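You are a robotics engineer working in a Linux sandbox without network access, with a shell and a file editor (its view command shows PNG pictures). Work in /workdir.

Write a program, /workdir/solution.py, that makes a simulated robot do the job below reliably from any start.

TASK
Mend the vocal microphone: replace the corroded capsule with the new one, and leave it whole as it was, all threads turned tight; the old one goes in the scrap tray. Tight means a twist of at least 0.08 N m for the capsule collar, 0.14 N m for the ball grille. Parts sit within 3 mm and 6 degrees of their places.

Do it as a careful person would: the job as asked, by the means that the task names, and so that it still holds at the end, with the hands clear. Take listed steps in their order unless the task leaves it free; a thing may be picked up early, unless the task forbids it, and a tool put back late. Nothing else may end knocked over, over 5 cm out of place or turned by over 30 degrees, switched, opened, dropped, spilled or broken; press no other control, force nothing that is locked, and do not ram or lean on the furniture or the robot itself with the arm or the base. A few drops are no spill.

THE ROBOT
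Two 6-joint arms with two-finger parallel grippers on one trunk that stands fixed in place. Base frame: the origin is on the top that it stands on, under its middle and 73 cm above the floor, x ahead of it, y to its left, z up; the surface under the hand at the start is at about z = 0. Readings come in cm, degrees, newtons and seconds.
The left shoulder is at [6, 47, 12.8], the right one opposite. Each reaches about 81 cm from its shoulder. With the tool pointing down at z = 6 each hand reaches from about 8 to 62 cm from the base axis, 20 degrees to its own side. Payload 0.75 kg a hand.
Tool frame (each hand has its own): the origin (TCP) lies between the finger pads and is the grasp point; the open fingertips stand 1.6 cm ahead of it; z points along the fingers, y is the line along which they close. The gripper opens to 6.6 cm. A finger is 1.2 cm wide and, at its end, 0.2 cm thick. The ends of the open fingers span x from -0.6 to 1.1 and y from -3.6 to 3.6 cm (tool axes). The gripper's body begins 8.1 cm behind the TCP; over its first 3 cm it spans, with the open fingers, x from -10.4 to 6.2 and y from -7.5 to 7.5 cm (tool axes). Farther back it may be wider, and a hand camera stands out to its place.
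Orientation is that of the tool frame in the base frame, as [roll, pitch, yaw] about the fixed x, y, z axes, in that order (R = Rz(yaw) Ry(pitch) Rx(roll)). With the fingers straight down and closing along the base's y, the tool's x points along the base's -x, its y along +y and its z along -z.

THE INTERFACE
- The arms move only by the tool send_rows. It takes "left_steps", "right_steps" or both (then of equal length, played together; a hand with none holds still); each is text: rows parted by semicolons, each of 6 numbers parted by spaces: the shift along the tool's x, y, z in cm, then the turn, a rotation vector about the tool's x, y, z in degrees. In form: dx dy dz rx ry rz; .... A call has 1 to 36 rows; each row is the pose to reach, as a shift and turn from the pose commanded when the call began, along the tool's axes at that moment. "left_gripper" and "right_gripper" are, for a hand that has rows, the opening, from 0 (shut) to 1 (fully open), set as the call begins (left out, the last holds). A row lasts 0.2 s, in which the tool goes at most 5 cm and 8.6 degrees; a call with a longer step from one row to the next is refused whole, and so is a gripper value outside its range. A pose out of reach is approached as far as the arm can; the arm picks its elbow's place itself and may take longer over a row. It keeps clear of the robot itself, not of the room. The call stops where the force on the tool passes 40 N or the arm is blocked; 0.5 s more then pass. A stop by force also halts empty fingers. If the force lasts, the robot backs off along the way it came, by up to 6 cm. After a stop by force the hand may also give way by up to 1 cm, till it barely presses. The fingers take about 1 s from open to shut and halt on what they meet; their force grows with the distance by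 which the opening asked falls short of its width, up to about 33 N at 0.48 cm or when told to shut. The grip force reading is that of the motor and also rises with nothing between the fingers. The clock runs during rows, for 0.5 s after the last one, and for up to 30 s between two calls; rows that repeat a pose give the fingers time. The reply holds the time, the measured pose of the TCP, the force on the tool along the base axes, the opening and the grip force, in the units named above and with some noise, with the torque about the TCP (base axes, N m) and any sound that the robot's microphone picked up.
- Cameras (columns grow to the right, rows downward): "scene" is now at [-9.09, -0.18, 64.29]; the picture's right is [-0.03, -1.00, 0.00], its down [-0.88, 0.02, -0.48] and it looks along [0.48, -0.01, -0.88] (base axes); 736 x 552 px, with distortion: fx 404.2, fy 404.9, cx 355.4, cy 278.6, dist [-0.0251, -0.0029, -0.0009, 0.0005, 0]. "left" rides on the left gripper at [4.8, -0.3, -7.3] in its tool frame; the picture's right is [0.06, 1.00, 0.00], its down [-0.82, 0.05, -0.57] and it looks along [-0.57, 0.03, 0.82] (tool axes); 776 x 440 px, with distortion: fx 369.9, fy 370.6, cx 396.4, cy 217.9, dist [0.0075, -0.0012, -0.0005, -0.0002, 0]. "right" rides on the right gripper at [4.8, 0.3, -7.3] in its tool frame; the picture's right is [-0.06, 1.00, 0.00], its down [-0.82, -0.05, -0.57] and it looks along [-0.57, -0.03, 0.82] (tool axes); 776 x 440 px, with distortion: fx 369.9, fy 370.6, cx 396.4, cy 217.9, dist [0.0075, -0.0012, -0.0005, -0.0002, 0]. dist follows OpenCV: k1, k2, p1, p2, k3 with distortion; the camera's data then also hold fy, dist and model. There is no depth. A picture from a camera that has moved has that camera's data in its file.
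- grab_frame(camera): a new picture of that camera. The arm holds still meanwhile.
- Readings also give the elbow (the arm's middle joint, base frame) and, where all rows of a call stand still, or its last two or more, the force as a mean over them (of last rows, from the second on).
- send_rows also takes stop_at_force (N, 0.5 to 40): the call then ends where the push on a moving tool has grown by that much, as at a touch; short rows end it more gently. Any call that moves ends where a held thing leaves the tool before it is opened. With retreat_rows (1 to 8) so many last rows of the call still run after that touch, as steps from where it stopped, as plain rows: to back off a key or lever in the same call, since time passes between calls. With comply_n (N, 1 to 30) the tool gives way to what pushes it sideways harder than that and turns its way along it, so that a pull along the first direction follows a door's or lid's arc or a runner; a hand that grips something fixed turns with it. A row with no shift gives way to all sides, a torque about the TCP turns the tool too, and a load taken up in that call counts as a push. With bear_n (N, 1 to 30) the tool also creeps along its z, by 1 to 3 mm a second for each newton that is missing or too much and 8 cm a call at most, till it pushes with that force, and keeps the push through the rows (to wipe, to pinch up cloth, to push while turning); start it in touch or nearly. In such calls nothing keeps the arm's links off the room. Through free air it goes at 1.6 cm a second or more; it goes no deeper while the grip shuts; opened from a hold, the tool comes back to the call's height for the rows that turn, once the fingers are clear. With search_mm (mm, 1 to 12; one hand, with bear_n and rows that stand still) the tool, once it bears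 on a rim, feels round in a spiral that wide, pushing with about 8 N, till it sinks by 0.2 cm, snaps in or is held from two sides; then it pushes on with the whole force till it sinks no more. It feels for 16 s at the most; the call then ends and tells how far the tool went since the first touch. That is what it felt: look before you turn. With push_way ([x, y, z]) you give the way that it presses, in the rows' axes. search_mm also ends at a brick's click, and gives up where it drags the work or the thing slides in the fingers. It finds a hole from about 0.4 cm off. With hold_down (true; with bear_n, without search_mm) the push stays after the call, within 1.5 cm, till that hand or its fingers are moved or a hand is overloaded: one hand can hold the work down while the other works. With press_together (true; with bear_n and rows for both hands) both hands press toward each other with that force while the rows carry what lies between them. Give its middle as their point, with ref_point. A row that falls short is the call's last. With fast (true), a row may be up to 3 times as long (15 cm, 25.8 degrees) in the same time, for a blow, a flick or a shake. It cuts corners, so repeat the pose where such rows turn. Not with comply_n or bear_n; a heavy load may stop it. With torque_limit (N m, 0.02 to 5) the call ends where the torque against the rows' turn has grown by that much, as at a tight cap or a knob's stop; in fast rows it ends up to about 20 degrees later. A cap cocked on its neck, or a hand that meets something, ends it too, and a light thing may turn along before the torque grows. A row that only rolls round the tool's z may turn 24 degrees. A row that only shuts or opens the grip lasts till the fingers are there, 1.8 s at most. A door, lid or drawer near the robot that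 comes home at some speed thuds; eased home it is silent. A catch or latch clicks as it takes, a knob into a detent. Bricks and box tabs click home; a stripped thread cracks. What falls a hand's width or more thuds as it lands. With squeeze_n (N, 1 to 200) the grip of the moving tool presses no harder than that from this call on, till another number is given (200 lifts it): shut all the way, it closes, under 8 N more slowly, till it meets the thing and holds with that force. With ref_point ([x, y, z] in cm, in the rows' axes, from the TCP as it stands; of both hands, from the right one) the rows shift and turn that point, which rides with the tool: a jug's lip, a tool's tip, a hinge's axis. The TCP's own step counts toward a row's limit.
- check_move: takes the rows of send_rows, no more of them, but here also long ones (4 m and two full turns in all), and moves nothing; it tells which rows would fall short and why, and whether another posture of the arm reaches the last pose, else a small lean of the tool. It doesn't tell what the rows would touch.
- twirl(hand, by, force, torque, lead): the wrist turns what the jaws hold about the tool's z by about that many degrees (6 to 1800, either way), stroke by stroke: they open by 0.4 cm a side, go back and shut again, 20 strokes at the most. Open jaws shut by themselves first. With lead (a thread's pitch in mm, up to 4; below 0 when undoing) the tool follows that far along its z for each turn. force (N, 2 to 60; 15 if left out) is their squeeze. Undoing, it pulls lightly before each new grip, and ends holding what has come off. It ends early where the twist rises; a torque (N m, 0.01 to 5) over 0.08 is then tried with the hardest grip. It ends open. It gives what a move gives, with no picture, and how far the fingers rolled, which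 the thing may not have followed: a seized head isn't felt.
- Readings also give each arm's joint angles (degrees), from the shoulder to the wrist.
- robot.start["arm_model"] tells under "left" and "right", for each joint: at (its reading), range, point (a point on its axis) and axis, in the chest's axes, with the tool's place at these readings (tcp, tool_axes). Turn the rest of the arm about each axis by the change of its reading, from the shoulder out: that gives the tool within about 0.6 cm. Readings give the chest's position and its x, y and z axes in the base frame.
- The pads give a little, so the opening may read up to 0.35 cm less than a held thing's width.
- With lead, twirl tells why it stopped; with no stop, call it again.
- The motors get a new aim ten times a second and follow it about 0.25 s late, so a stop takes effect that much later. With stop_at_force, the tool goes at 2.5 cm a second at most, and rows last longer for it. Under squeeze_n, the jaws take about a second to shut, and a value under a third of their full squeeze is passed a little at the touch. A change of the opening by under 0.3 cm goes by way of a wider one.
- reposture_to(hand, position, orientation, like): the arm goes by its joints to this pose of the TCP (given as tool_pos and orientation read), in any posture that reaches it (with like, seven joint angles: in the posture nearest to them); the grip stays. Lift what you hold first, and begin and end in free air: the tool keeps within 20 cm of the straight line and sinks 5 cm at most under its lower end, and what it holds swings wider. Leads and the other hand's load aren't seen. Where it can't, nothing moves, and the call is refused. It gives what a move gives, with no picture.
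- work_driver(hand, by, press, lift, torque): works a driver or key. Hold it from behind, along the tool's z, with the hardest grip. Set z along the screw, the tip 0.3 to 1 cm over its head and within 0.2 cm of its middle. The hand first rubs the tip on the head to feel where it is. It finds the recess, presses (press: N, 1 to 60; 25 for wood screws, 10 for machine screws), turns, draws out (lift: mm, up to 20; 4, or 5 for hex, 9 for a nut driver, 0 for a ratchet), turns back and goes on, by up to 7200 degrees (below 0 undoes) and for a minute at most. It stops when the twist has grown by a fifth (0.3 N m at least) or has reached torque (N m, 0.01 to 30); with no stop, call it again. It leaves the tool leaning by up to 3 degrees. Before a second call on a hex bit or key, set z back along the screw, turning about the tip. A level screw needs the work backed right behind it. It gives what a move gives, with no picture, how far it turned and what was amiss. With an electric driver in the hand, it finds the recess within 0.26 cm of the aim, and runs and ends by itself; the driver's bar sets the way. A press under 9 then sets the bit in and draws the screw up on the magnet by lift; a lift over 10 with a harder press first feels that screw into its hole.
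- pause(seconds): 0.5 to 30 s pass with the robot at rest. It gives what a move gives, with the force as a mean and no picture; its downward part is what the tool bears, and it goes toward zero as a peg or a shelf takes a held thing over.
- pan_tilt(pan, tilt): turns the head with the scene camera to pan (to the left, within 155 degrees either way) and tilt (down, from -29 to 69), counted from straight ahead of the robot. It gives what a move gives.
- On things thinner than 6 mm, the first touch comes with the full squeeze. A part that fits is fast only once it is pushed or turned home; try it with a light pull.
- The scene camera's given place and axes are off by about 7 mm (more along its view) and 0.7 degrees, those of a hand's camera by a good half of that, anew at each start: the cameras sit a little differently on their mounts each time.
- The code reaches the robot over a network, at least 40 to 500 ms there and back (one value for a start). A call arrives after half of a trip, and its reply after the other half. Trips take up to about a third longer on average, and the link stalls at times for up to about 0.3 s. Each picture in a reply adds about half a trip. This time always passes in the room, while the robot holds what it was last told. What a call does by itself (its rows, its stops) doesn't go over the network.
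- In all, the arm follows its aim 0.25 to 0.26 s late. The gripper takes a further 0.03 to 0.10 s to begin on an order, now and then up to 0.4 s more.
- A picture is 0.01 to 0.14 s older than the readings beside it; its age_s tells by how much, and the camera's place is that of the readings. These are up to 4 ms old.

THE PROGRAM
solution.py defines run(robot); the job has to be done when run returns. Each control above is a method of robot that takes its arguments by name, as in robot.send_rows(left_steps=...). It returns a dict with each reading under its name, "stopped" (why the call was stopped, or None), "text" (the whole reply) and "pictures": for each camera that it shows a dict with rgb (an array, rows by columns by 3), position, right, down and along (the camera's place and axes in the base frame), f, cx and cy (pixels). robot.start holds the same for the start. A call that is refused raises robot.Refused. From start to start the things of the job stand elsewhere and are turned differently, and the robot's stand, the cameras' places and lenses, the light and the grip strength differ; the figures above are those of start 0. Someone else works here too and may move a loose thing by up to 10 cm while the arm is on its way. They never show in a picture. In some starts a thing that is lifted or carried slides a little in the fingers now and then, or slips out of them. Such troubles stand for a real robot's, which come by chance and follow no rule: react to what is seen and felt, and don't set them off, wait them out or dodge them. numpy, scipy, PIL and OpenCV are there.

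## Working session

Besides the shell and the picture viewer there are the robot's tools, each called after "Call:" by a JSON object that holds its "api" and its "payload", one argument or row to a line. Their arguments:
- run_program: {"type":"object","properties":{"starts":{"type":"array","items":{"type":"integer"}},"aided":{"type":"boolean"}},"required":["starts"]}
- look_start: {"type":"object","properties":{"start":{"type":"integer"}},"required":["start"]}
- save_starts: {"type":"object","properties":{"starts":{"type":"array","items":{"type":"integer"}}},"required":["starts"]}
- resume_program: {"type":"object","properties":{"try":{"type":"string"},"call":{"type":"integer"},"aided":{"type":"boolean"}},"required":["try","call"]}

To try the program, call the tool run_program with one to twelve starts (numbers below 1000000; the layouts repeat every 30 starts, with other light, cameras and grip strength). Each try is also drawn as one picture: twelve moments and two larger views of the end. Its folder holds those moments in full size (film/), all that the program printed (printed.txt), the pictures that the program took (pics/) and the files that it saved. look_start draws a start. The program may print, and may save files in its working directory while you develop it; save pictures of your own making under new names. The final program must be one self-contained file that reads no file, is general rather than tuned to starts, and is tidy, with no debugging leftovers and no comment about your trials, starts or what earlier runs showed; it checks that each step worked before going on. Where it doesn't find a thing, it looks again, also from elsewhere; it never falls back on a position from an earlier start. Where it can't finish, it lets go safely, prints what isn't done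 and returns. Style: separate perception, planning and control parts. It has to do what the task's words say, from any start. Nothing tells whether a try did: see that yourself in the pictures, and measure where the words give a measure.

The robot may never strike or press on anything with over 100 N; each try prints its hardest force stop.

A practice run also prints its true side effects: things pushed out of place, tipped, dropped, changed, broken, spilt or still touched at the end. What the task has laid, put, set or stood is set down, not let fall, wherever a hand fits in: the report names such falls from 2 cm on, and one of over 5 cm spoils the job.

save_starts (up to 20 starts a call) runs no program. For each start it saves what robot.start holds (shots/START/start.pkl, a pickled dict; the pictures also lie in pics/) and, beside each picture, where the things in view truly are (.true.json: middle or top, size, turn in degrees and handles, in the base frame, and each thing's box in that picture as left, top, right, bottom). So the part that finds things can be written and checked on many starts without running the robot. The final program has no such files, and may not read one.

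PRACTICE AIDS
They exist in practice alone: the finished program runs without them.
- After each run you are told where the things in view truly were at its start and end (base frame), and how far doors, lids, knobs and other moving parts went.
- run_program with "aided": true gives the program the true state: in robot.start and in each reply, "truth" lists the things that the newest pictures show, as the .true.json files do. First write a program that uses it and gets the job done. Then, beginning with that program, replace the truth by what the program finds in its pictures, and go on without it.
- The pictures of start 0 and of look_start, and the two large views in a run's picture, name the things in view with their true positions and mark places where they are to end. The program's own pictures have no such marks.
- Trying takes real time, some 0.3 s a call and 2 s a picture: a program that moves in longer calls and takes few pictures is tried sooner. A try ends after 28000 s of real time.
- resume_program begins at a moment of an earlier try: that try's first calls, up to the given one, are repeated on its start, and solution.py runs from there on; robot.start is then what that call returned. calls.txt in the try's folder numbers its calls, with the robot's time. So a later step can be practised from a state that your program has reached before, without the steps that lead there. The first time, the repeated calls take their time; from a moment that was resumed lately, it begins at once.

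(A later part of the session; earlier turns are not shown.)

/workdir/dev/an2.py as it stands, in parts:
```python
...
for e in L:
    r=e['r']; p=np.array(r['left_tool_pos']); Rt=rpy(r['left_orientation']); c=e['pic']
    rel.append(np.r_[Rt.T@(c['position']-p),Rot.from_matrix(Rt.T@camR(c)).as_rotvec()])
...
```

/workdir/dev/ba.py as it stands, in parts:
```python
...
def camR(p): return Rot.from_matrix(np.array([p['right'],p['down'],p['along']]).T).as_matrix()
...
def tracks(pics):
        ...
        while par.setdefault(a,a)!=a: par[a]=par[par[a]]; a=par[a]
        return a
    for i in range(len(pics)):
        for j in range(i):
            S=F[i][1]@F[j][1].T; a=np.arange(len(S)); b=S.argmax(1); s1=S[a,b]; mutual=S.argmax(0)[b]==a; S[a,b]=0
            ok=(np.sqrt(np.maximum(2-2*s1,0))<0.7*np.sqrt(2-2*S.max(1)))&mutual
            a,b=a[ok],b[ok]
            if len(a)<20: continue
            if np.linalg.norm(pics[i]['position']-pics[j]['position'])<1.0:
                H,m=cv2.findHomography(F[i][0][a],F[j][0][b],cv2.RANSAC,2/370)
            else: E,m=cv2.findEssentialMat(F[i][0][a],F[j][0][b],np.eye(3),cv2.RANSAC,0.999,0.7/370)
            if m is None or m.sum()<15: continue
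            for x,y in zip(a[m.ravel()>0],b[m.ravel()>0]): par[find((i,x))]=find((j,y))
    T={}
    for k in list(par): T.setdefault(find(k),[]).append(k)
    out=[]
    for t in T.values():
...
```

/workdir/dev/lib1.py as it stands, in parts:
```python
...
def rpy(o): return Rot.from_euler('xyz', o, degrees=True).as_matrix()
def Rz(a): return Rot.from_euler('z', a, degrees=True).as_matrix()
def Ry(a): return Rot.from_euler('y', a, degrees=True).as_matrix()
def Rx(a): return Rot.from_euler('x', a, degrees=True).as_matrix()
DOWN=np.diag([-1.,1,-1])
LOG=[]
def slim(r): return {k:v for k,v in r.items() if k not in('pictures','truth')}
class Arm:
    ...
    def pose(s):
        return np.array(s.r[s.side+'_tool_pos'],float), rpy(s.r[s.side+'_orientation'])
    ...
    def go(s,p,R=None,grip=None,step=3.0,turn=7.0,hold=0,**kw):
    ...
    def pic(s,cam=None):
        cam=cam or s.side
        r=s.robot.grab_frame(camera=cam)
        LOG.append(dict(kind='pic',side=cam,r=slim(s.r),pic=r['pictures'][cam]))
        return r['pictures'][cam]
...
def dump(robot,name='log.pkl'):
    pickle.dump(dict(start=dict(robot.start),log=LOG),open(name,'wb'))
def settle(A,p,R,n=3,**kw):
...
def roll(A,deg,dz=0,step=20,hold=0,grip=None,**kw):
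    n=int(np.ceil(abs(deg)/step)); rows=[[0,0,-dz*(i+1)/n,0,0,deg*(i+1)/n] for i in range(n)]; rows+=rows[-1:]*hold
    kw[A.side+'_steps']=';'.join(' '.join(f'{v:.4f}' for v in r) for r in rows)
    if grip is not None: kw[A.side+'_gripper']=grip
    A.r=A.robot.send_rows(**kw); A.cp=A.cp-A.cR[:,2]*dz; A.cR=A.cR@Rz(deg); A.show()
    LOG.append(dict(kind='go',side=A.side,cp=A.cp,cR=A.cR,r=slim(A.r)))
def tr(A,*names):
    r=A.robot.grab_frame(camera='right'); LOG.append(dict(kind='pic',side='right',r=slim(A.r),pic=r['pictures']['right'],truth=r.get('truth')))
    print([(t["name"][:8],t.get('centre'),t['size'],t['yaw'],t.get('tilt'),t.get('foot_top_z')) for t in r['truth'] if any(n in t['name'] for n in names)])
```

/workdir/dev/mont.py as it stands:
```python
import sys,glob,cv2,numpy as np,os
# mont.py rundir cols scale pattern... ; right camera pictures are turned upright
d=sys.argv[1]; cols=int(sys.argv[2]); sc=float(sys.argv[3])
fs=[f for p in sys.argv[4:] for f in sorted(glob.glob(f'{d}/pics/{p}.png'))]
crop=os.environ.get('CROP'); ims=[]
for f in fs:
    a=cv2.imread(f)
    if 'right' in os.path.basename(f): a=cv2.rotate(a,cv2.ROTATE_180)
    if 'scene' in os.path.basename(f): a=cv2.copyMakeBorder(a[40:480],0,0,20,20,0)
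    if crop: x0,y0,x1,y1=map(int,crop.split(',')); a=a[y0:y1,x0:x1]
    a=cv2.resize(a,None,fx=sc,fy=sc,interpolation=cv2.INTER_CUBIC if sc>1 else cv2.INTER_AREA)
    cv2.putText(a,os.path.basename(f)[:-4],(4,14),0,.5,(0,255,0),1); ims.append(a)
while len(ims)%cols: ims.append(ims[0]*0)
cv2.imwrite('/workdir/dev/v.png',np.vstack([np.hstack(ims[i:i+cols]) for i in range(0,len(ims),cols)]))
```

View /workdir/dev/v.png

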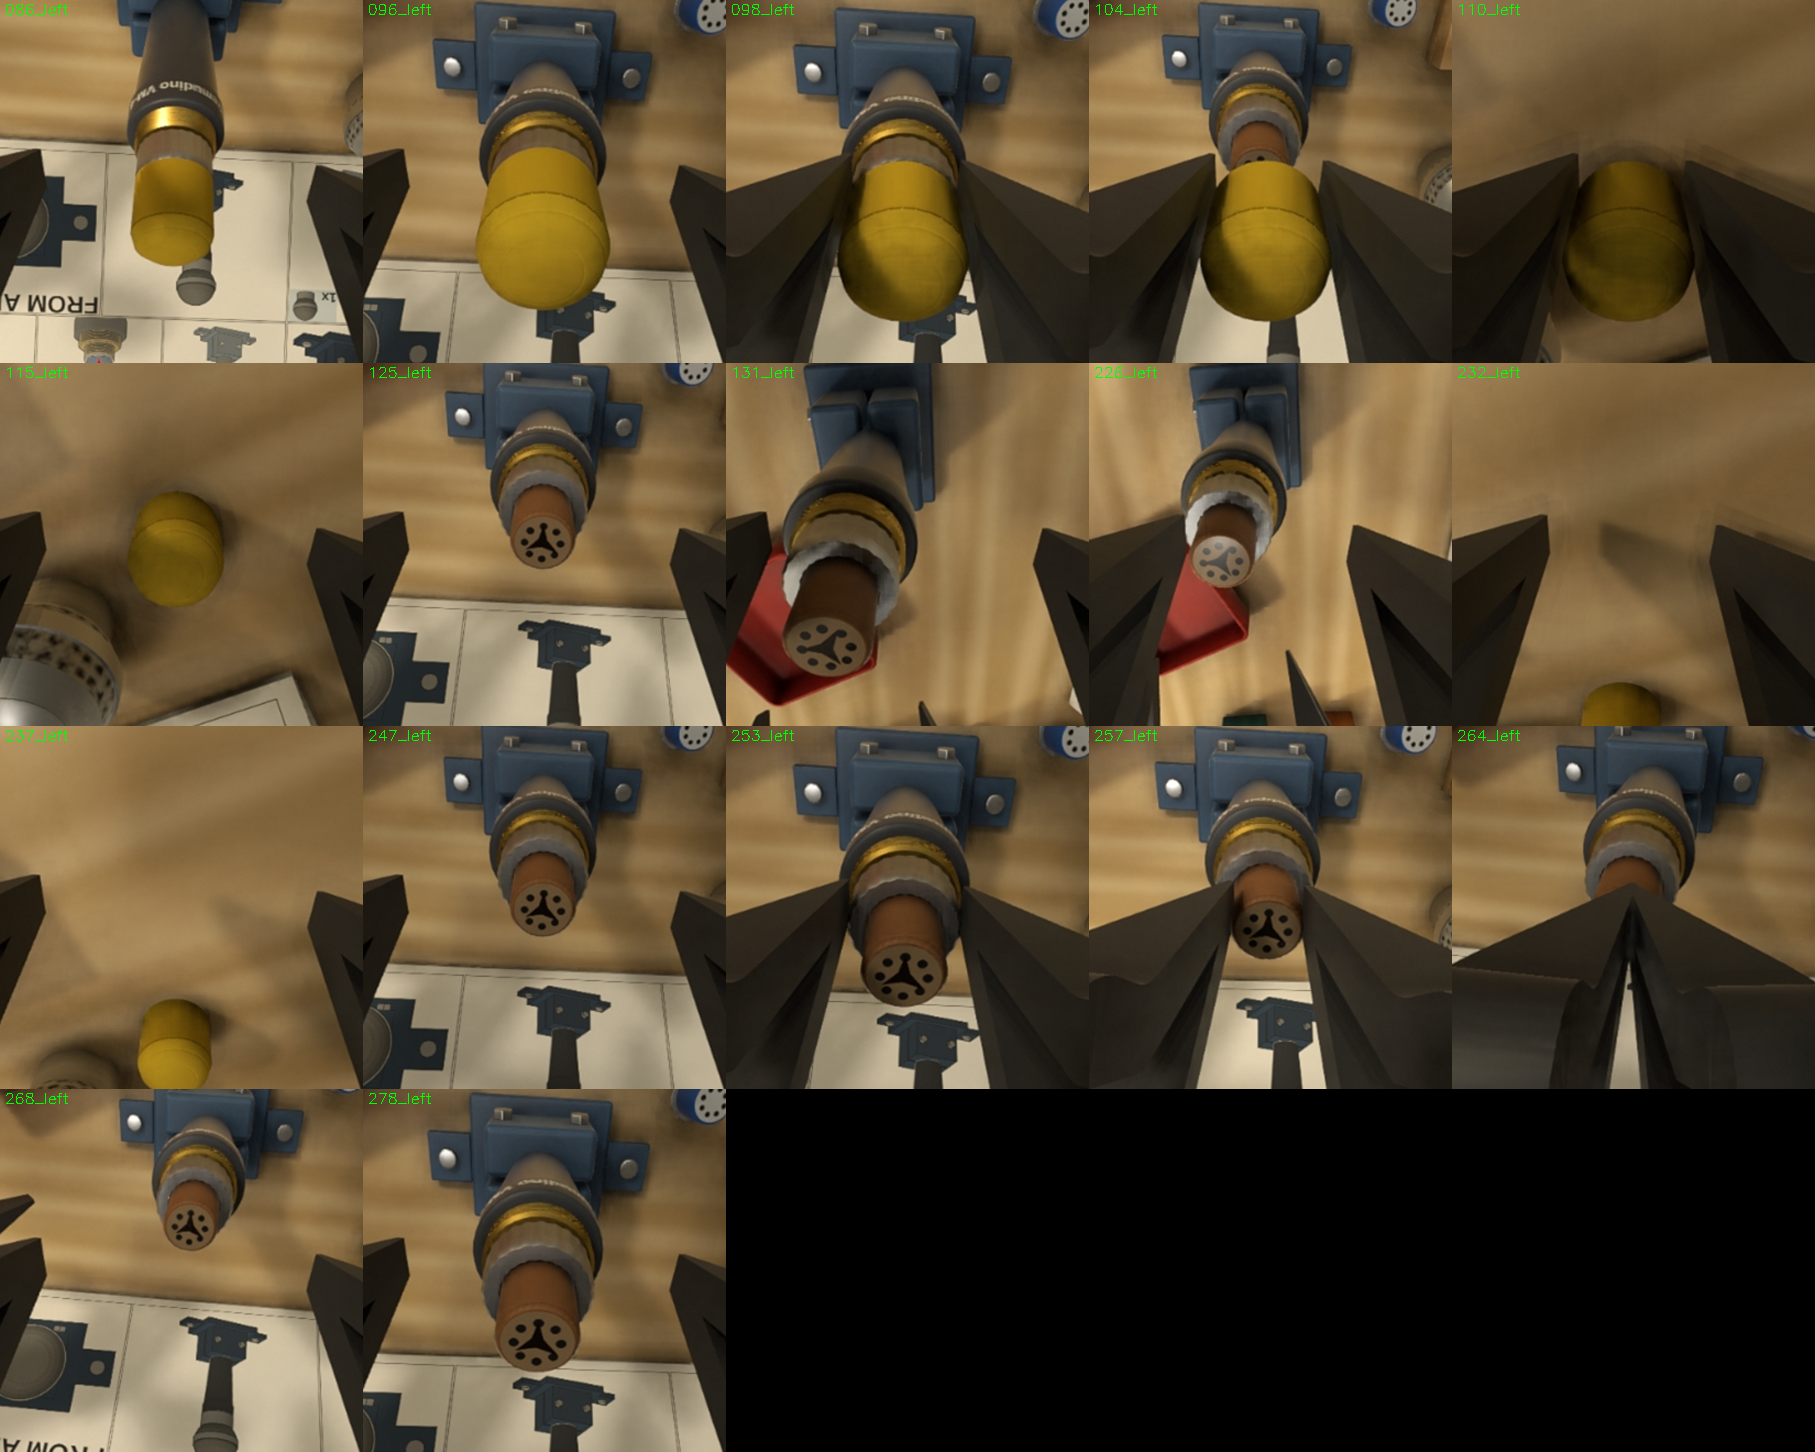

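```bash
cd /workdir; grep -n ' 245\.[5-9]' runs/010_start8/calls.txt; cat dev/lib1.py > solution.py; cat >> solution.py <<'E'
def run(robot):
    L=Arm(robot,'left'); O=Arm(robot,'right'); O.quiet=True
    M=np.array([19.85,10.05,0]); Ro=Rx(55)@Rz(90)@DOWN
    O.go(M+[0,-14,13],Ro)
    def close():
        O.go(M+[0,-4.5,14],Ro); O.pic(); O.go(M+[0,-14,13],Ro)
    def put(p,z):
        L.quiet=True
        L.go([L.cp[0],L.cp[1],21]); L.go([p[0],p[1],21],Rz(-30)@DOWN); L.go([p[0],p[1],z+3]); settle(L,[p[0],p[1],z+1],Rz(-30)@DOWN,n=1); L.pic(); L.quiet=False
        L.go(L.cp-[0,0,2.5],step=.2,stop_at_force=6); L.cp,L.cR=L.pose(); print(L.cp); L.quiet=True
        L.go(L.cp,grip=1,hold=5); L.go(L.cp+[0,0,4]); L.pic(); L.go([p[0],p[1],22]); L.quiet=False
    settle(L,M+[0,0,15.0],Rz(-100)@DOWN); L.pic()
    for i in range(12):
        L.quiet=True
        L.go(L.cp,grip=0,hold=5,squeeze_n=20)
        roll(L,-170,dz=.04); p=L.cp.copy(); z0=L.pose()[0][2]
        L.go(p+[0,0,1.2],step=.3); print(round(L.pose()[0][2]-z0,2),L.r['left_gripper_width'],L.r['left_ft_force'],end=' '); tr(L,'collar')
        if L.pose()[0][2]-z0>0.45 or L.r['stopped']: break
        L.go(p); L.go(L.cp,grip=.6,hold=3); roll(L,170)
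    L.quiet=False
    L.go(L.cp+[0,0,4],step=.4); tr(L,'collar','corroded'); L.pic()
    put([19,32],1.7); close()
    L.go(M+[0,0,22],DOWN); settle(L,M+[0,0,19],DOWN); L.pic()
    settle(L,M+[0,0,15.9],DOWN)
    L.go(L.cp,grip=0,hold=5,squeeze_n=20); L.pic()
    L.go(L.cp+[0,0,2],step=.3); L.go(L.cp+[0,0,2],step=.5); tr(L,'corroded'); L.pic()
    O.go(M+[0,-6,17],Ro); O.pic(); O.go(M+[0,-14,13],Ro)
    put([11,29],3.4); close()
    L.go(M+[0,0,22],DOWN); settle(L,M+[0,0,16],DOWN); L.pic()
    dump(robot)
E
```

```text
107:107 245.6 s send_rows
108:108 245.7 s grab_frame
```

Call:
{"api": "resume_program", "payload": {
  "try": "010_start8",
  "call": 108,
  "aided": true
}}

```text
start 8: the program ran to its end; ended at 391 s after 107 calls; force stops 0; side effects: none; picture: runs/011_start8/film.png
truly, at the start (base frame, cm): new capsule middle [16.3, 17.1, 2.0], turned 74.0 degrees; ball grille middle [19.8, 10.0, 15.1], turned -90.0 degrees; scrap tray top [12.6, -1.2, 0.4], turned -65.0 degrees; diffuser leaflet middle [56.7, -42.0, 13.3], turned -90.0 degrees; diffuser frame middle [27.3, -42.0, 1.6], turned -90.0 degrees; extra long block middle [40.8, -25.5, 5.3], turned -91.0 degrees; medium block middle [24.8, -58.5, 2.8], turned -99.0 degrees; microphone leaflet middle [42.6, 9.9, 13.3], turned -90.0 degrees; short block middle [32.8, -25.5, 1.5], turned -91.0 degrees; long block middle [24.8, -25.5, 4.0], turned -83.0 degrees; capsule stand middle [16.8, 23.0, 1.3], turned -90.0 degrees; extra long block middle [32.8, -17.5, 5.3], turned -85.0 degrees; short block middle [40.8, -17.5, 1.5], turned -94.0 degrees; long block middle [24.8, -17.5, 4.0], turned -94.0 degrees; short block middle [16.8, -25.5, 1.5], turned -83.0 degrees
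truly, at the end (base frame, cm): pop filter middle [25.4, 29.4, 1.5], turned -117.0 degrees; new capsule middle [16.3, 17.1, 2.0], turned 74.0 degrees; capsule collar middle [18.9, 31.8, 0.7], turned -18.0 degrees; ball grille middle [26.7, 23.9, 2.9], turned -81.0 degrees; corroded capsule middle [11.1, 28.7, 2.0], turned -120.0 degrees; scrap tray top [12.6, -1.2, 0.4], turned -65.0 degrees; scrap tray middle [12.6, -1.2, 1.4], turned -65.0 degrees; long block middle [24.8, -17.5, 4.0], turned -94.0 degrees; medium block middle [16.8, -17.5, 2.8], turned -88.0 degrees; capsule stand middle [16.8, 23.0, 1.3], turned -90.0 degrees; extra long block middle [32.8, -17.5, 5.3], turned -85.0 degrees; microphone leaflet middle [42.6, 9.9, 13.3], turned -90.0 degrees; long block middle [24.8, -25.5, 4.0], turned -83.0 degrees; short block middle [16.8, -25.5, 1.5], turned -83.0 degrees; short block middle [40.8, -17.5, 1.5], turned -94.0 degrees; short block middle [32.8, -25.5, 1.5], turned -91.0 degrees
, 13.9], [2.8, 2.8, 1.3], 84.0, 0, [13.3, 14.6])]
0.18 2.66 [0.5, -2.6, -15.7] [('capsule ', [19.8, 10.0, 14.0], [2.8, 2.8, 1.3], -95.0, 0, [13.3, 14.6])]
0.19 2.65 [0.6, 0.6, -17.2] [('capsule ', [19.8, 10.0, 14.0], [2.8, 2.8, 1.3], 85.0, 0, [13.4, 14.7])]
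0.13 2.66 [1.9, -2.9, -14.7] [('capsule ', [19.8, 10.0, 14.1], [2.8, 2.8, 1.3], -96.0, 0, [13.4, 14.7])]
0.73 2.69 [0.4, -0.2, -5.1] [('capsule ', [19.8, 10.1, 14.8], [2.8, 2.8, 1.3], 81.0, 1, [14.2, 15.5])]
cmd [19.73  9.92 19.66] err [ 0.17  0.38 -0.27] [ 0.4  0.2 -0.3] F [0.2, -0.3, -3.4] T [-0.18, -0.07, -0.02] w 2.69 17.8 t 331.9 None 
[('capsule ', [19.7, 10.3, 18.3], [2.8, 2.8, 1.3], 82.0, 2, [17.6, 19.0]), ('corroded', [19.8, 10.0, 14.5], [2.2, 2.2, 3.9], -90.0, 0, [12.5, 16.4])]
cmd [18.59 32.14 -0.29] err [ 0.28 -0.19  1.95] [-1.7 -0.4 -0. ] F [2.3, -3.3, 1.6] T [-0.02, -0.15, -0.05] w 2.69 18.1 t 342.0 stopped in row 7 (left hand): the force on the tool changed by as much as was asked; the commanded pose now lies on the row's line, as far along as the tool got 
[18.87 31.95  1.66]
cmd [19.85 10.05 22.  ] err [-0.38  0.05 -0.28] [ 1.   0.4 -0.3] F [-1.9, 5.9, -2.3] T [-0.16, -0.06, 0.0] w 6.56 0.0 t 352.1 None 
cmd [20.19 10.24 19.22] err [-0.18 -0.18 -0.46] [1.3 0.3 0.1] F [1.0, -2.6, 1.5] T [-0.1, -0.01, 0.04] w 6.56 0.2 t 355.2 None 
cmd [19.99 10.11 16.04] err [-0.23 -0.02 -0.54] [ 1.2  0.3 -0.3] F [-0.1, -2.2, 0.8] T [-0.05, 0.04, -0.01] w 6.56 0.0 t 358.7 None 
cmd [19.99 10.11 16.04] err [-0.15 -0.01 -0.5 ] [ 1.1  0.4 -0.3] F [0.3, -1.1, 0.0] T [-0.21, -0.06, 0.01] w 2.05 18.0 t 362.3 None 
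cmd [19.99 10.11 18.04] err [-0.2   0.13 -1.18] [ 2.1  0.8 -0.2] F [0.2, 0.6, -4.8] T [-0.18, -0.05, 0.02] w 2.05 17.8 t 364.4 None 
cmd [19.99 10.11 20.04] err [-0.11 -0.11 -1.18] [ 2.1  0.7 -0.2] F [0.1, 0.7, -3.5] T [-0.21, -0.02, 0.02] w 2.05 18.0 t 365.7 None 
[('corroded', [19.8, 9.9, 17.8], [2.2, 2.2, 3.9], -90.0, 1, [15.9, 19.8])]
cmd [11.18 28.91  1.5 ] err [-0.02 -0.07  1.39] [ 0.1  0.  -0.3] F [0.2, -0.9, 3.5] T [-0.25, -0.05, 0.03] w 2.05 18.2 t 377.1 stopped in row 10 (left hand): the force on the tool changed by as much as was asked; the commanded pose now lies on the row's line, as far along as the tool got 
[11.16 28.84  2.89]
cmd [19.85 10.05 22.  ] err [-0.12  0.22 -0.32] [ 0.9  0.3 -0.3] F [-1.7, 4.8, -2.6] T [-0.17, -0.04, -0.01] w 6.52 0.1 t 387.2 None 
cmd [19.83 10.   16.12] err [ 0.09  0.01 -0.36] [0.8 0.2 0.3] F [1.7, -2.3, 1.1] T [-0.18, -0.01, 0.0] w 6.52 0.1 t 390.5 None
```

```bash
cd /workdir; cut -c1-170 runs/011_start8/printed.txt | head -12;  ls runs/011_start8/pics/*.png | xargs -n1 basename | tr '\n' ' '; CROP=230,0,560,330 python3 dev/mont.py runs/011_start8 5 1.1 '*left'
```

```text
cmd [19.73  9.92 14.18] err [0.1  0.11 0.81] [-1.2 -0.1 -0.3] F [-1.3, 3.2, 0.2] T [-0.09, 0.02, 0.0] w 6.58 0.1 t 251.8 None 
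0.16 2.7 [1.8, -1.1, -15.5] [('capsule ', [19.8, 10.0, 13.8], [2.8, 2.8, 1.3], 85.0, 0, [13.2, 14.5])]
0.21 2.62 [0.7, -1.9, -15.4] [('capsule ', [19.8, 10.0, 13.9], [2.8, 2.8, 1.3], -95.0, 0, [13.2, 14.5])]
0.11 2.67 [2.8, -1.1, -16.5] [('capsule ', [19.8, 10.0, 13.9], [2.8, 2.8, 1.3], 84.0, 0, [13.3, 14.6])]
0.18 2.66 [0.5, -2.6, -15.7] [('capsule ', [19.8, 10.0, 14.0], [2.8, 2.8, 1.3], -95.0, 0, [13.3, 14.6])]
0.19 2.65 [0.6, 0.6, -17.2] [('capsule ', [19.8, 10.0, 14.0], [2.8, 2.8, 1.3], 85.0, 0, [13.4, 14.7])]
0.13 2.66 [1.9, -2.9, -14.7] [('capsule ', [19.8, 10.0, 14.1], [2.8, 2.8, 1.3], -96.0, 0, [13.4, 14.7])]
0.73 2.69 [0.4, -0.2, -5.1] [('capsule ', [19.8, 10.1, 14.8], [2.8, 2.8, 1.3], 81.0, 1, [14.2, 15.5])]
cmd [19.73  9.92 19.66] err [ 0.17  0.38 -0.27] [ 0.4  0.2 -0.3] F [0.2, -0.3, -3.4] T [-0.18, -0.07, -0.02] w 2.69 17.8 t 331.9 None 
[('capsule ', [19.7, 10.3, 18.3], [2.8, 2.8, 1.3], 82.0, 2, [17.6, 19.0]), ('corroded', [19.8, 10.0, 14.5], [2.2, 2.2, 3.9], -90.0, 0, [12.5, 16.4])]
cmd [18.59 32.14 -0.29] err [ 0.28 -0.19  1.95] [-1.7 -0.4 -0. ] F [2.3, -3.3, 1.6] T [-0.02, -0.15, -0.05] w 2.69 18.1 t 342.0 stopped in row 7 (left hand): the force on
[18.87 31.95  1.66]
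126_left.png 132_left.png 136_right.png 144_right.png 152_right.png 160_right.png 167_right.png 175_right.png 183_right.png 185_right.png 186_left.png 192_left.png 197_left.png 200_right.png 207_left.png 213_left.png 217_right.png 218_left.png 220_right.png 227_left.png 231_left.png 235_right.png 242_left.png 
```

View /workdir/dev/v.png

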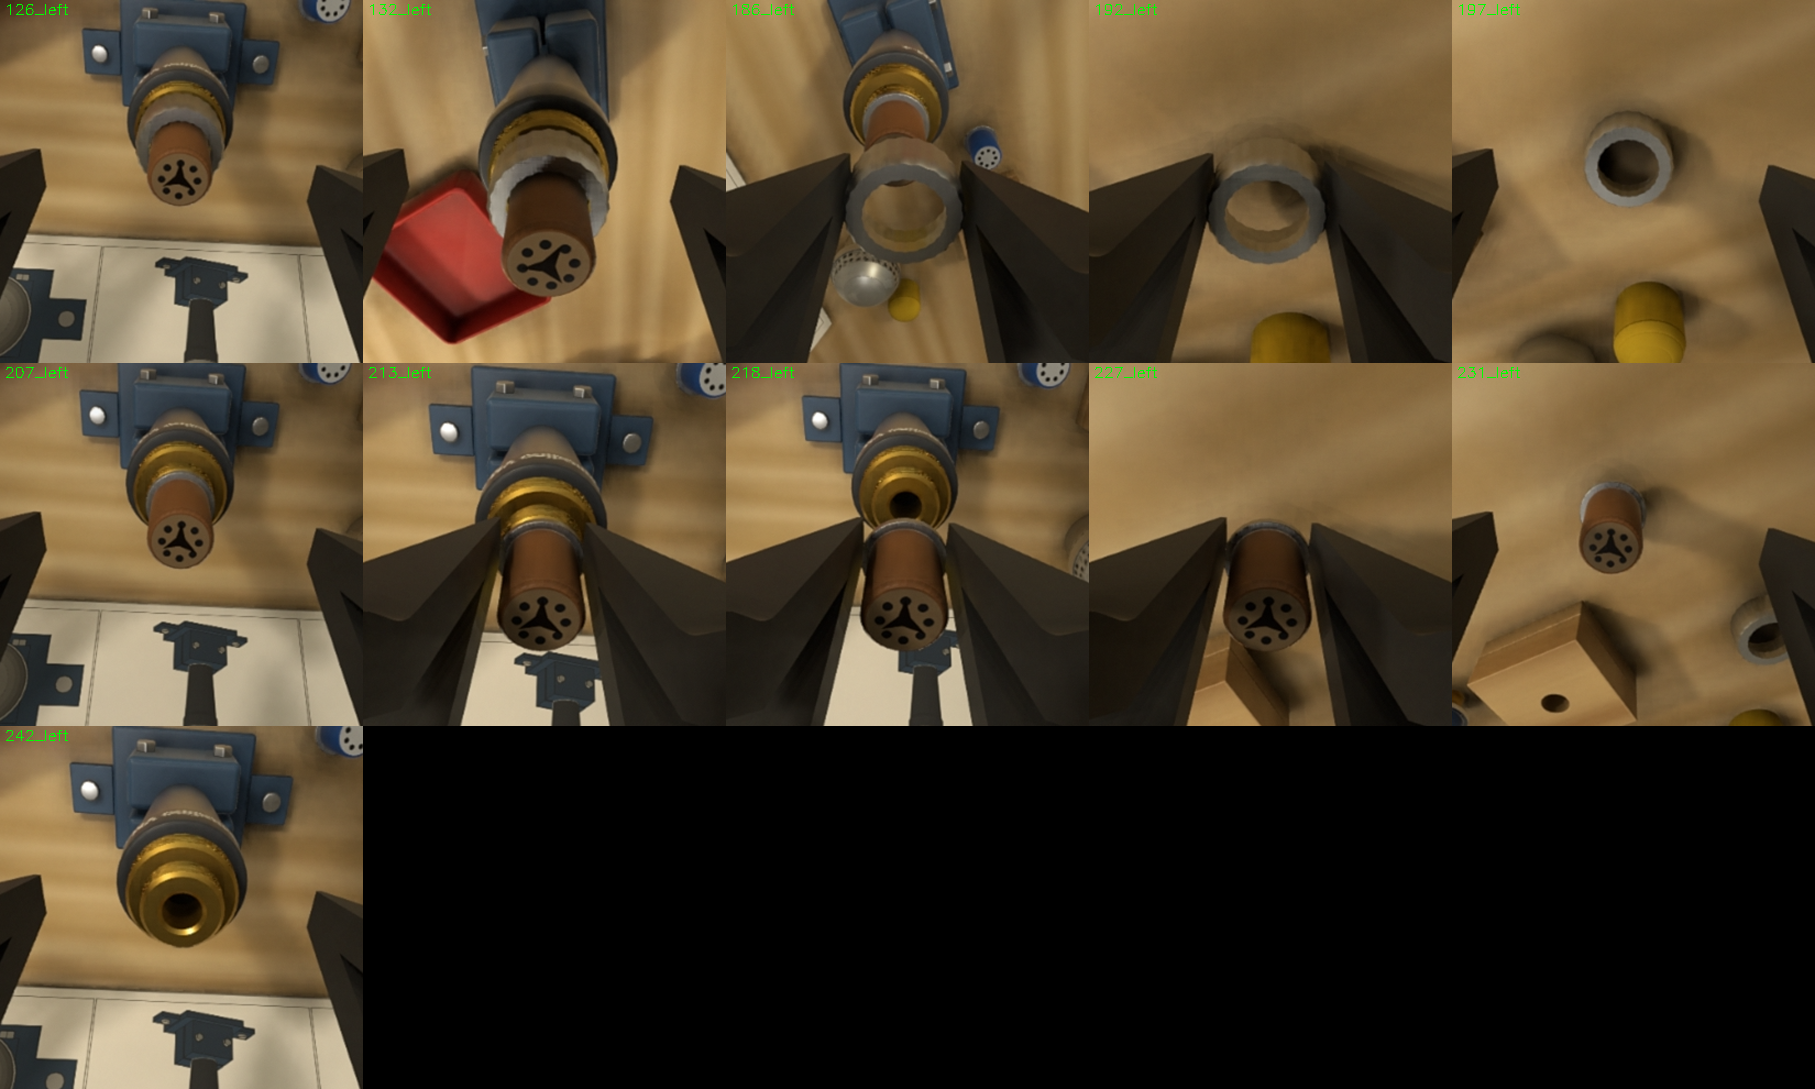

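```bash
cd /workdir; python3 - <<'E'
import cv2,numpy as np
fs=['runs/010_start8/pics/090_right.png','runs/010_start8/pics/118_right.png','runs/011_start8/pics/200_right.png','runs/011_start8/pics/220_right.png','runs/011_start8/pics/235_right.png']
ims=[cv2.resize(cv2.rotate(cv2.imread(f),cv2.ROTATE_180)[110:400,275:425],None,fx=2.6,fy=2.6,interpolation=cv2.INTER_CUBIC) for f in fs]
cv2.imwrite('dev/v.png',np.hstack(ims))
E
```

```text
(no output)
```

View /workdir/dev/v.png

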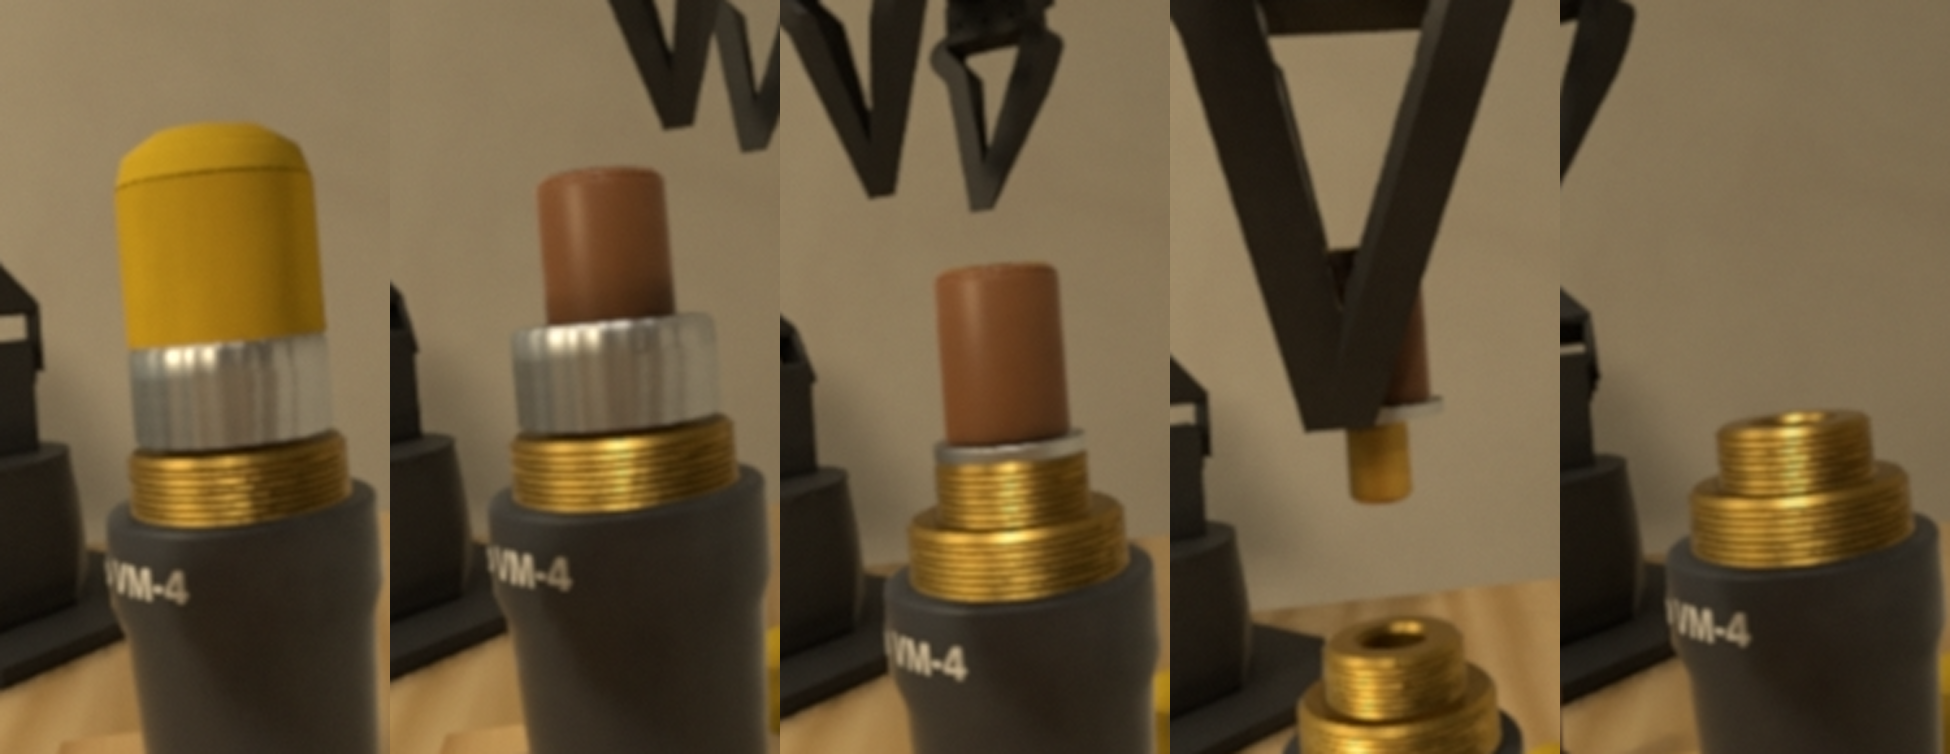

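```bash
cd /workdir
tail -1 runs/011_start8/calls.txt
cat dev/lib1.py > solution.py; cat >> solution.py <<'E'
def run(robot):
    L=Arm(robot,'left'); O=Arm(robot,'right'); O.quiet=L.quiet=True
    M=np.array([19.85,10.05,0]); Ro=Rx(55)@Rz(90)@DOWN
    L.go([16,16,24]); O.go([16,-14,29],Ro)
    def pp():
        O.pic(); LOG[-1]['r']=slim(L.r)
    L.go([16,16,20],DOWN,hold=3); pp()
    L.go([16,16,20],Rz(-90)@DOWN); pp()
    L.go([16,16,20],Rz(90)@DOWN); pp()
    L.go([16,16,20],Rz(90)@DOWN,grip=.4,hold=5); pp()
    L.go([16,16,20],Rz(45)@DOWN); pp()
    L.go([16,25,20],DOWN,grip=1)
    O.go([19.8,-14,20],Ro); O.go([19.8,-4,12],Rx(35)@Rz(90)@DOWN); O.pic()
    O.go([19.8,-14,20],Ro); O.go([30,-22,30],Rz(90)@DOWN)
    for p,R in [([14,10,20],DOWN),([12,10,14],Ry(-15)@DOWN),([11,10,9],Ry(-15)@DOWN),([12,16,14],Rz(-40)@Ry(-15)@DOWN),([19,19,14],Rz(-85)@Ry(-10)@DOWN),([19,17,19],Rz(-85)@DOWN),([16,10,24],Ry(10)@DOWN),([14,5,20],Rz(40)@DOWN),([19.8,10,20],Ry(10)@DOWN),([14,14,24],Rz(-30)@DOWN)]:
        L.go(p,R); L.pic()
    dump(robot)
E
```

```text
215 390.5 s grab_frame
```

Call:
{"api": "resume_program", "payload": {
  "try": "011_start8",
  "call": 215
}}

```text
start 8: the program ran to its end; ended at 437 s after 38 calls; force stops 0; side effects: none; picture: runs/012_start8/film.png
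truly, at the start (base frame, cm): new capsule middle [16.3, 17.1, 2.0], turned 74.0 degrees; ball grille middle [19.8, 10.0, 15.1], turned -90.0 degrees; scrap tray top [12.6, -1.2, 0.4], turned -65.0 degrees; diffuser leaflet middle [56.7, -42.0, 13.3], turned -90.0 degrees; diffuser frame middle [27.3, -42.0, 1.6], turned -90.0 degrees; extra long block middle [40.8, -25.5, 5.3], turned -91.0 degrees; medium block middle [24.8, -58.5, 2.8], turned -99.0 degrees; microphone leaflet middle [42.6, 9.9, 13.3], turned -90.0 degrees; short block middle [32.8, -25.5, 1.5], turned -91.0 degrees; long block middle [24.8, -25.5, 4.0], turned -83.0 degrees; capsule stand middle [16.8, 23.0, 1.3], turned -90.0 degrees; extra long block middle [32.8, -17.5, 5.3], turned -85.0 degrees; short block middle [40.8, -17.5, 1.5], turned -94.0 degrees; long block middle [24.8, -17.5, 4.0], turned -94.0 degrees; short block middle [16.8, -25.5, 1.5], turned -83.0 degrees
truly, at the end (base frame, cm): pop filter middle [25.4, 29.4, 1.5], turned -117.0 degrees; new capsule middle [16.3, 17.1, 2.0], turned 74.0 degrees; capsule collar middle [18.9, 31.8, 0.7], turned -18.0 degrees; ball grille middle [26.7, 23.9, 2.9], turned -81.0 degrees; corroded capsule middle [11.1, 28.7, 2.0], turned -120.0 degrees; scrap tray top [12.6, -1.2, 0.4], turned -65.0 degrees; capsule stand middle [16.8, 23.0, 1.3], turned -90.0 degrees; extra long block middle [32.8, -17.5, 5.3], turned -85.0 degrees; scrap tray middle [12.6, -1.2, 1.4], turned -65.0 degrees; long block middle [24.8, -25.5, 4.0], turned -83.0 degrees; long block middle [24.8, -17.5, 4.0], turned -94.0 degrees; extra long block middle [40.8, -25.5, 5.3], turned -91.0 degrees; short block middle [32.8, -25.5, 1.5], turned -91.0 degrees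; medium block middle [16.8, -17.5, 2.8], turned -88.0 degrees; short block middle [40.8, -17.5, 1.5], turned -94.0 degrees; microphone leaflet middle [42.6, 9.9, 13.3], turned -90.0 degrees
```

```bash
cd /workdir/dev; cat > g1.py <<'E'
from ba import *
d=pickle.load(open('../runs/012_start8/log.pkl','rb'))
P=[e for e in d['log'] if e['kind']=='pic']
def proj(c,X): 
    x=(X-c['position'])@camR(c); return x[...,:2]/x[...,2:]*[c['f'],c['fy']]+[c['cx'],c['cy']]
ims=[]
for e,ax in zip(P[:4],[0,1,1,1]):
    c=e['pic']; p=np.array(e['r']['left_tool_pos']); R=rpy(e['r']['left_orientation'])
    s=22; u,v=np.meshgrid(np.arange(-13*s,13*s)/s,np.arange(-22*s,3*s)/s)
    X=p+u[...,None]*R[:,ax]+v[...,None]*R[:,2]; m=proj(c,X).astype(np.float32)
    a=cv2.remap(c['rgb'][:,:,::-1],m[...,0],m[...,1],cv2.INTER_CUBIC); a=(255*(a/255.)**.55).astype(np.uint8)
    for k in range(-12,13,2):
        cv2.putText(a,str(k),((k+13)*s-6,12),0,.4,(0,0,255),1)
        for j in range(-20,3,2):
            cv2.circle(a,((k+13)*s,(j+22)*s),1,(0,255,0),-1); cv2.putText(a,str(j),(0,(j+22)*s+4),0,.4,(0,0,255),1)
    ims.append(a)
cv2.imwrite('v.png',np.vstack([np.hstack(ims[:2]),np.hstack(ims[2:])]))
E
python3 g1.py
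```

```text
(no output)
```

View /workdir/dev/v.png

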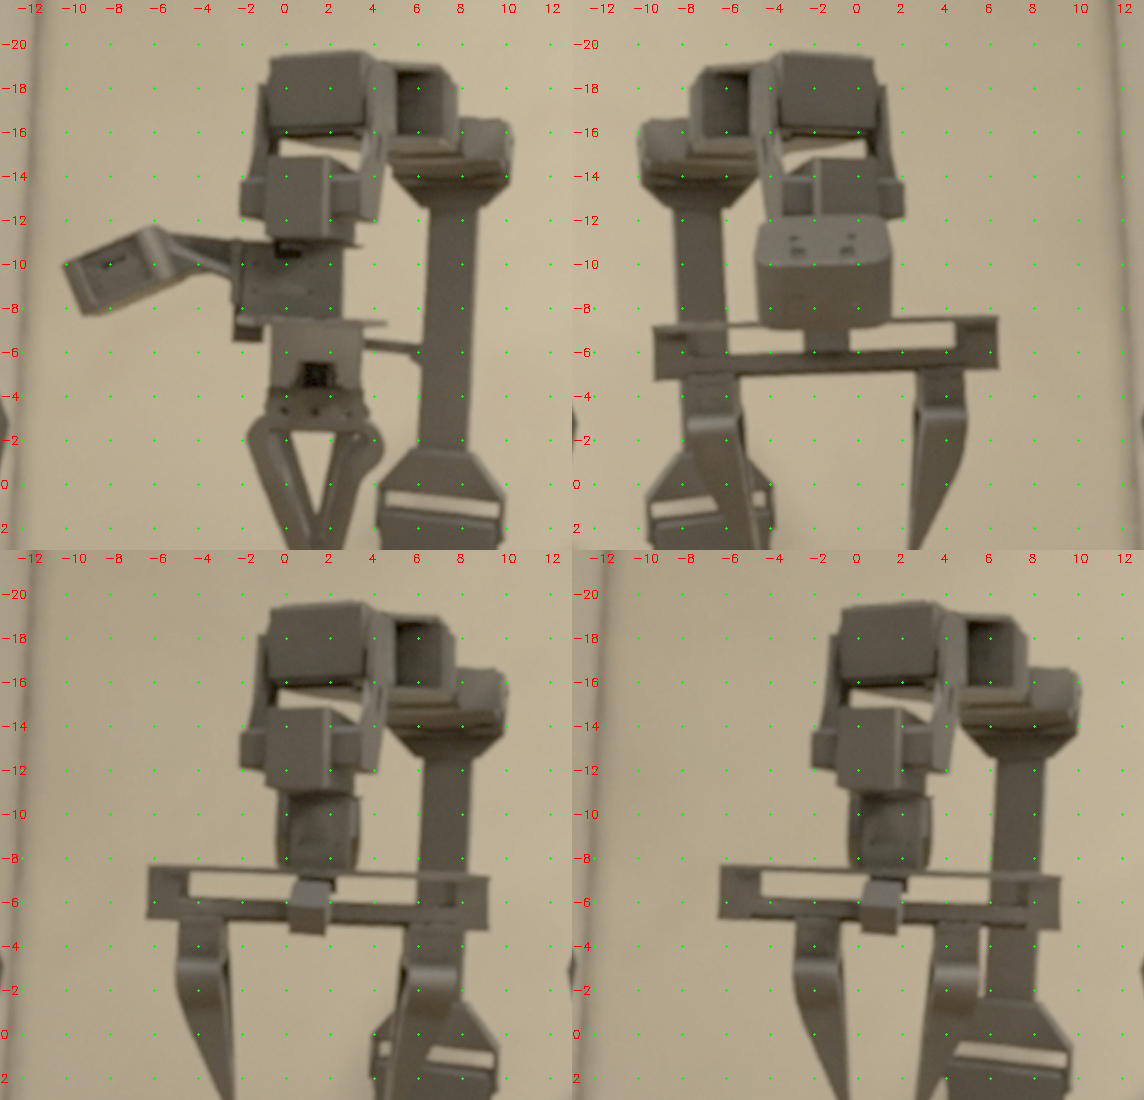

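```bash
cd /workdir
ls runs/012_start8/pics/*.png | xargs -n1 basename | tr '\n' ' '; python3 - <<'E'
import cv2,numpy as np,glob
fs=sorted(glob.glob('runs/012_start8/pics/*left.png'))[-10:]; fr=sorted(glob.glob('runs/012_start8/pics/*right.png'))[-1]
ims=[cv2.resize((255*(cv2.imread(f)[0:230,240:540]/255.)**.7).astype(np.uint8),None,fx=2,fy=2,interpolation=cv2.INTER_CUBIC) for f in [fs[1],fs[2],fs[3],fs[4],fs[8],fr]]
cv2.imwrite('dev/v.png',np.vstack([np.hstack(ims[:3]),np.hstack(ims[3:])]))
E
```

```text
243_left.png 247_right.png 249_right.png 252_right.png 254_right.png 256_right.png 260_right.png 264_left.png 266_left.png 268_left.png 270_left.png 273_left.png 275_left.png 277_left.png 279_left.png 281_left.png 283_left.png 
```

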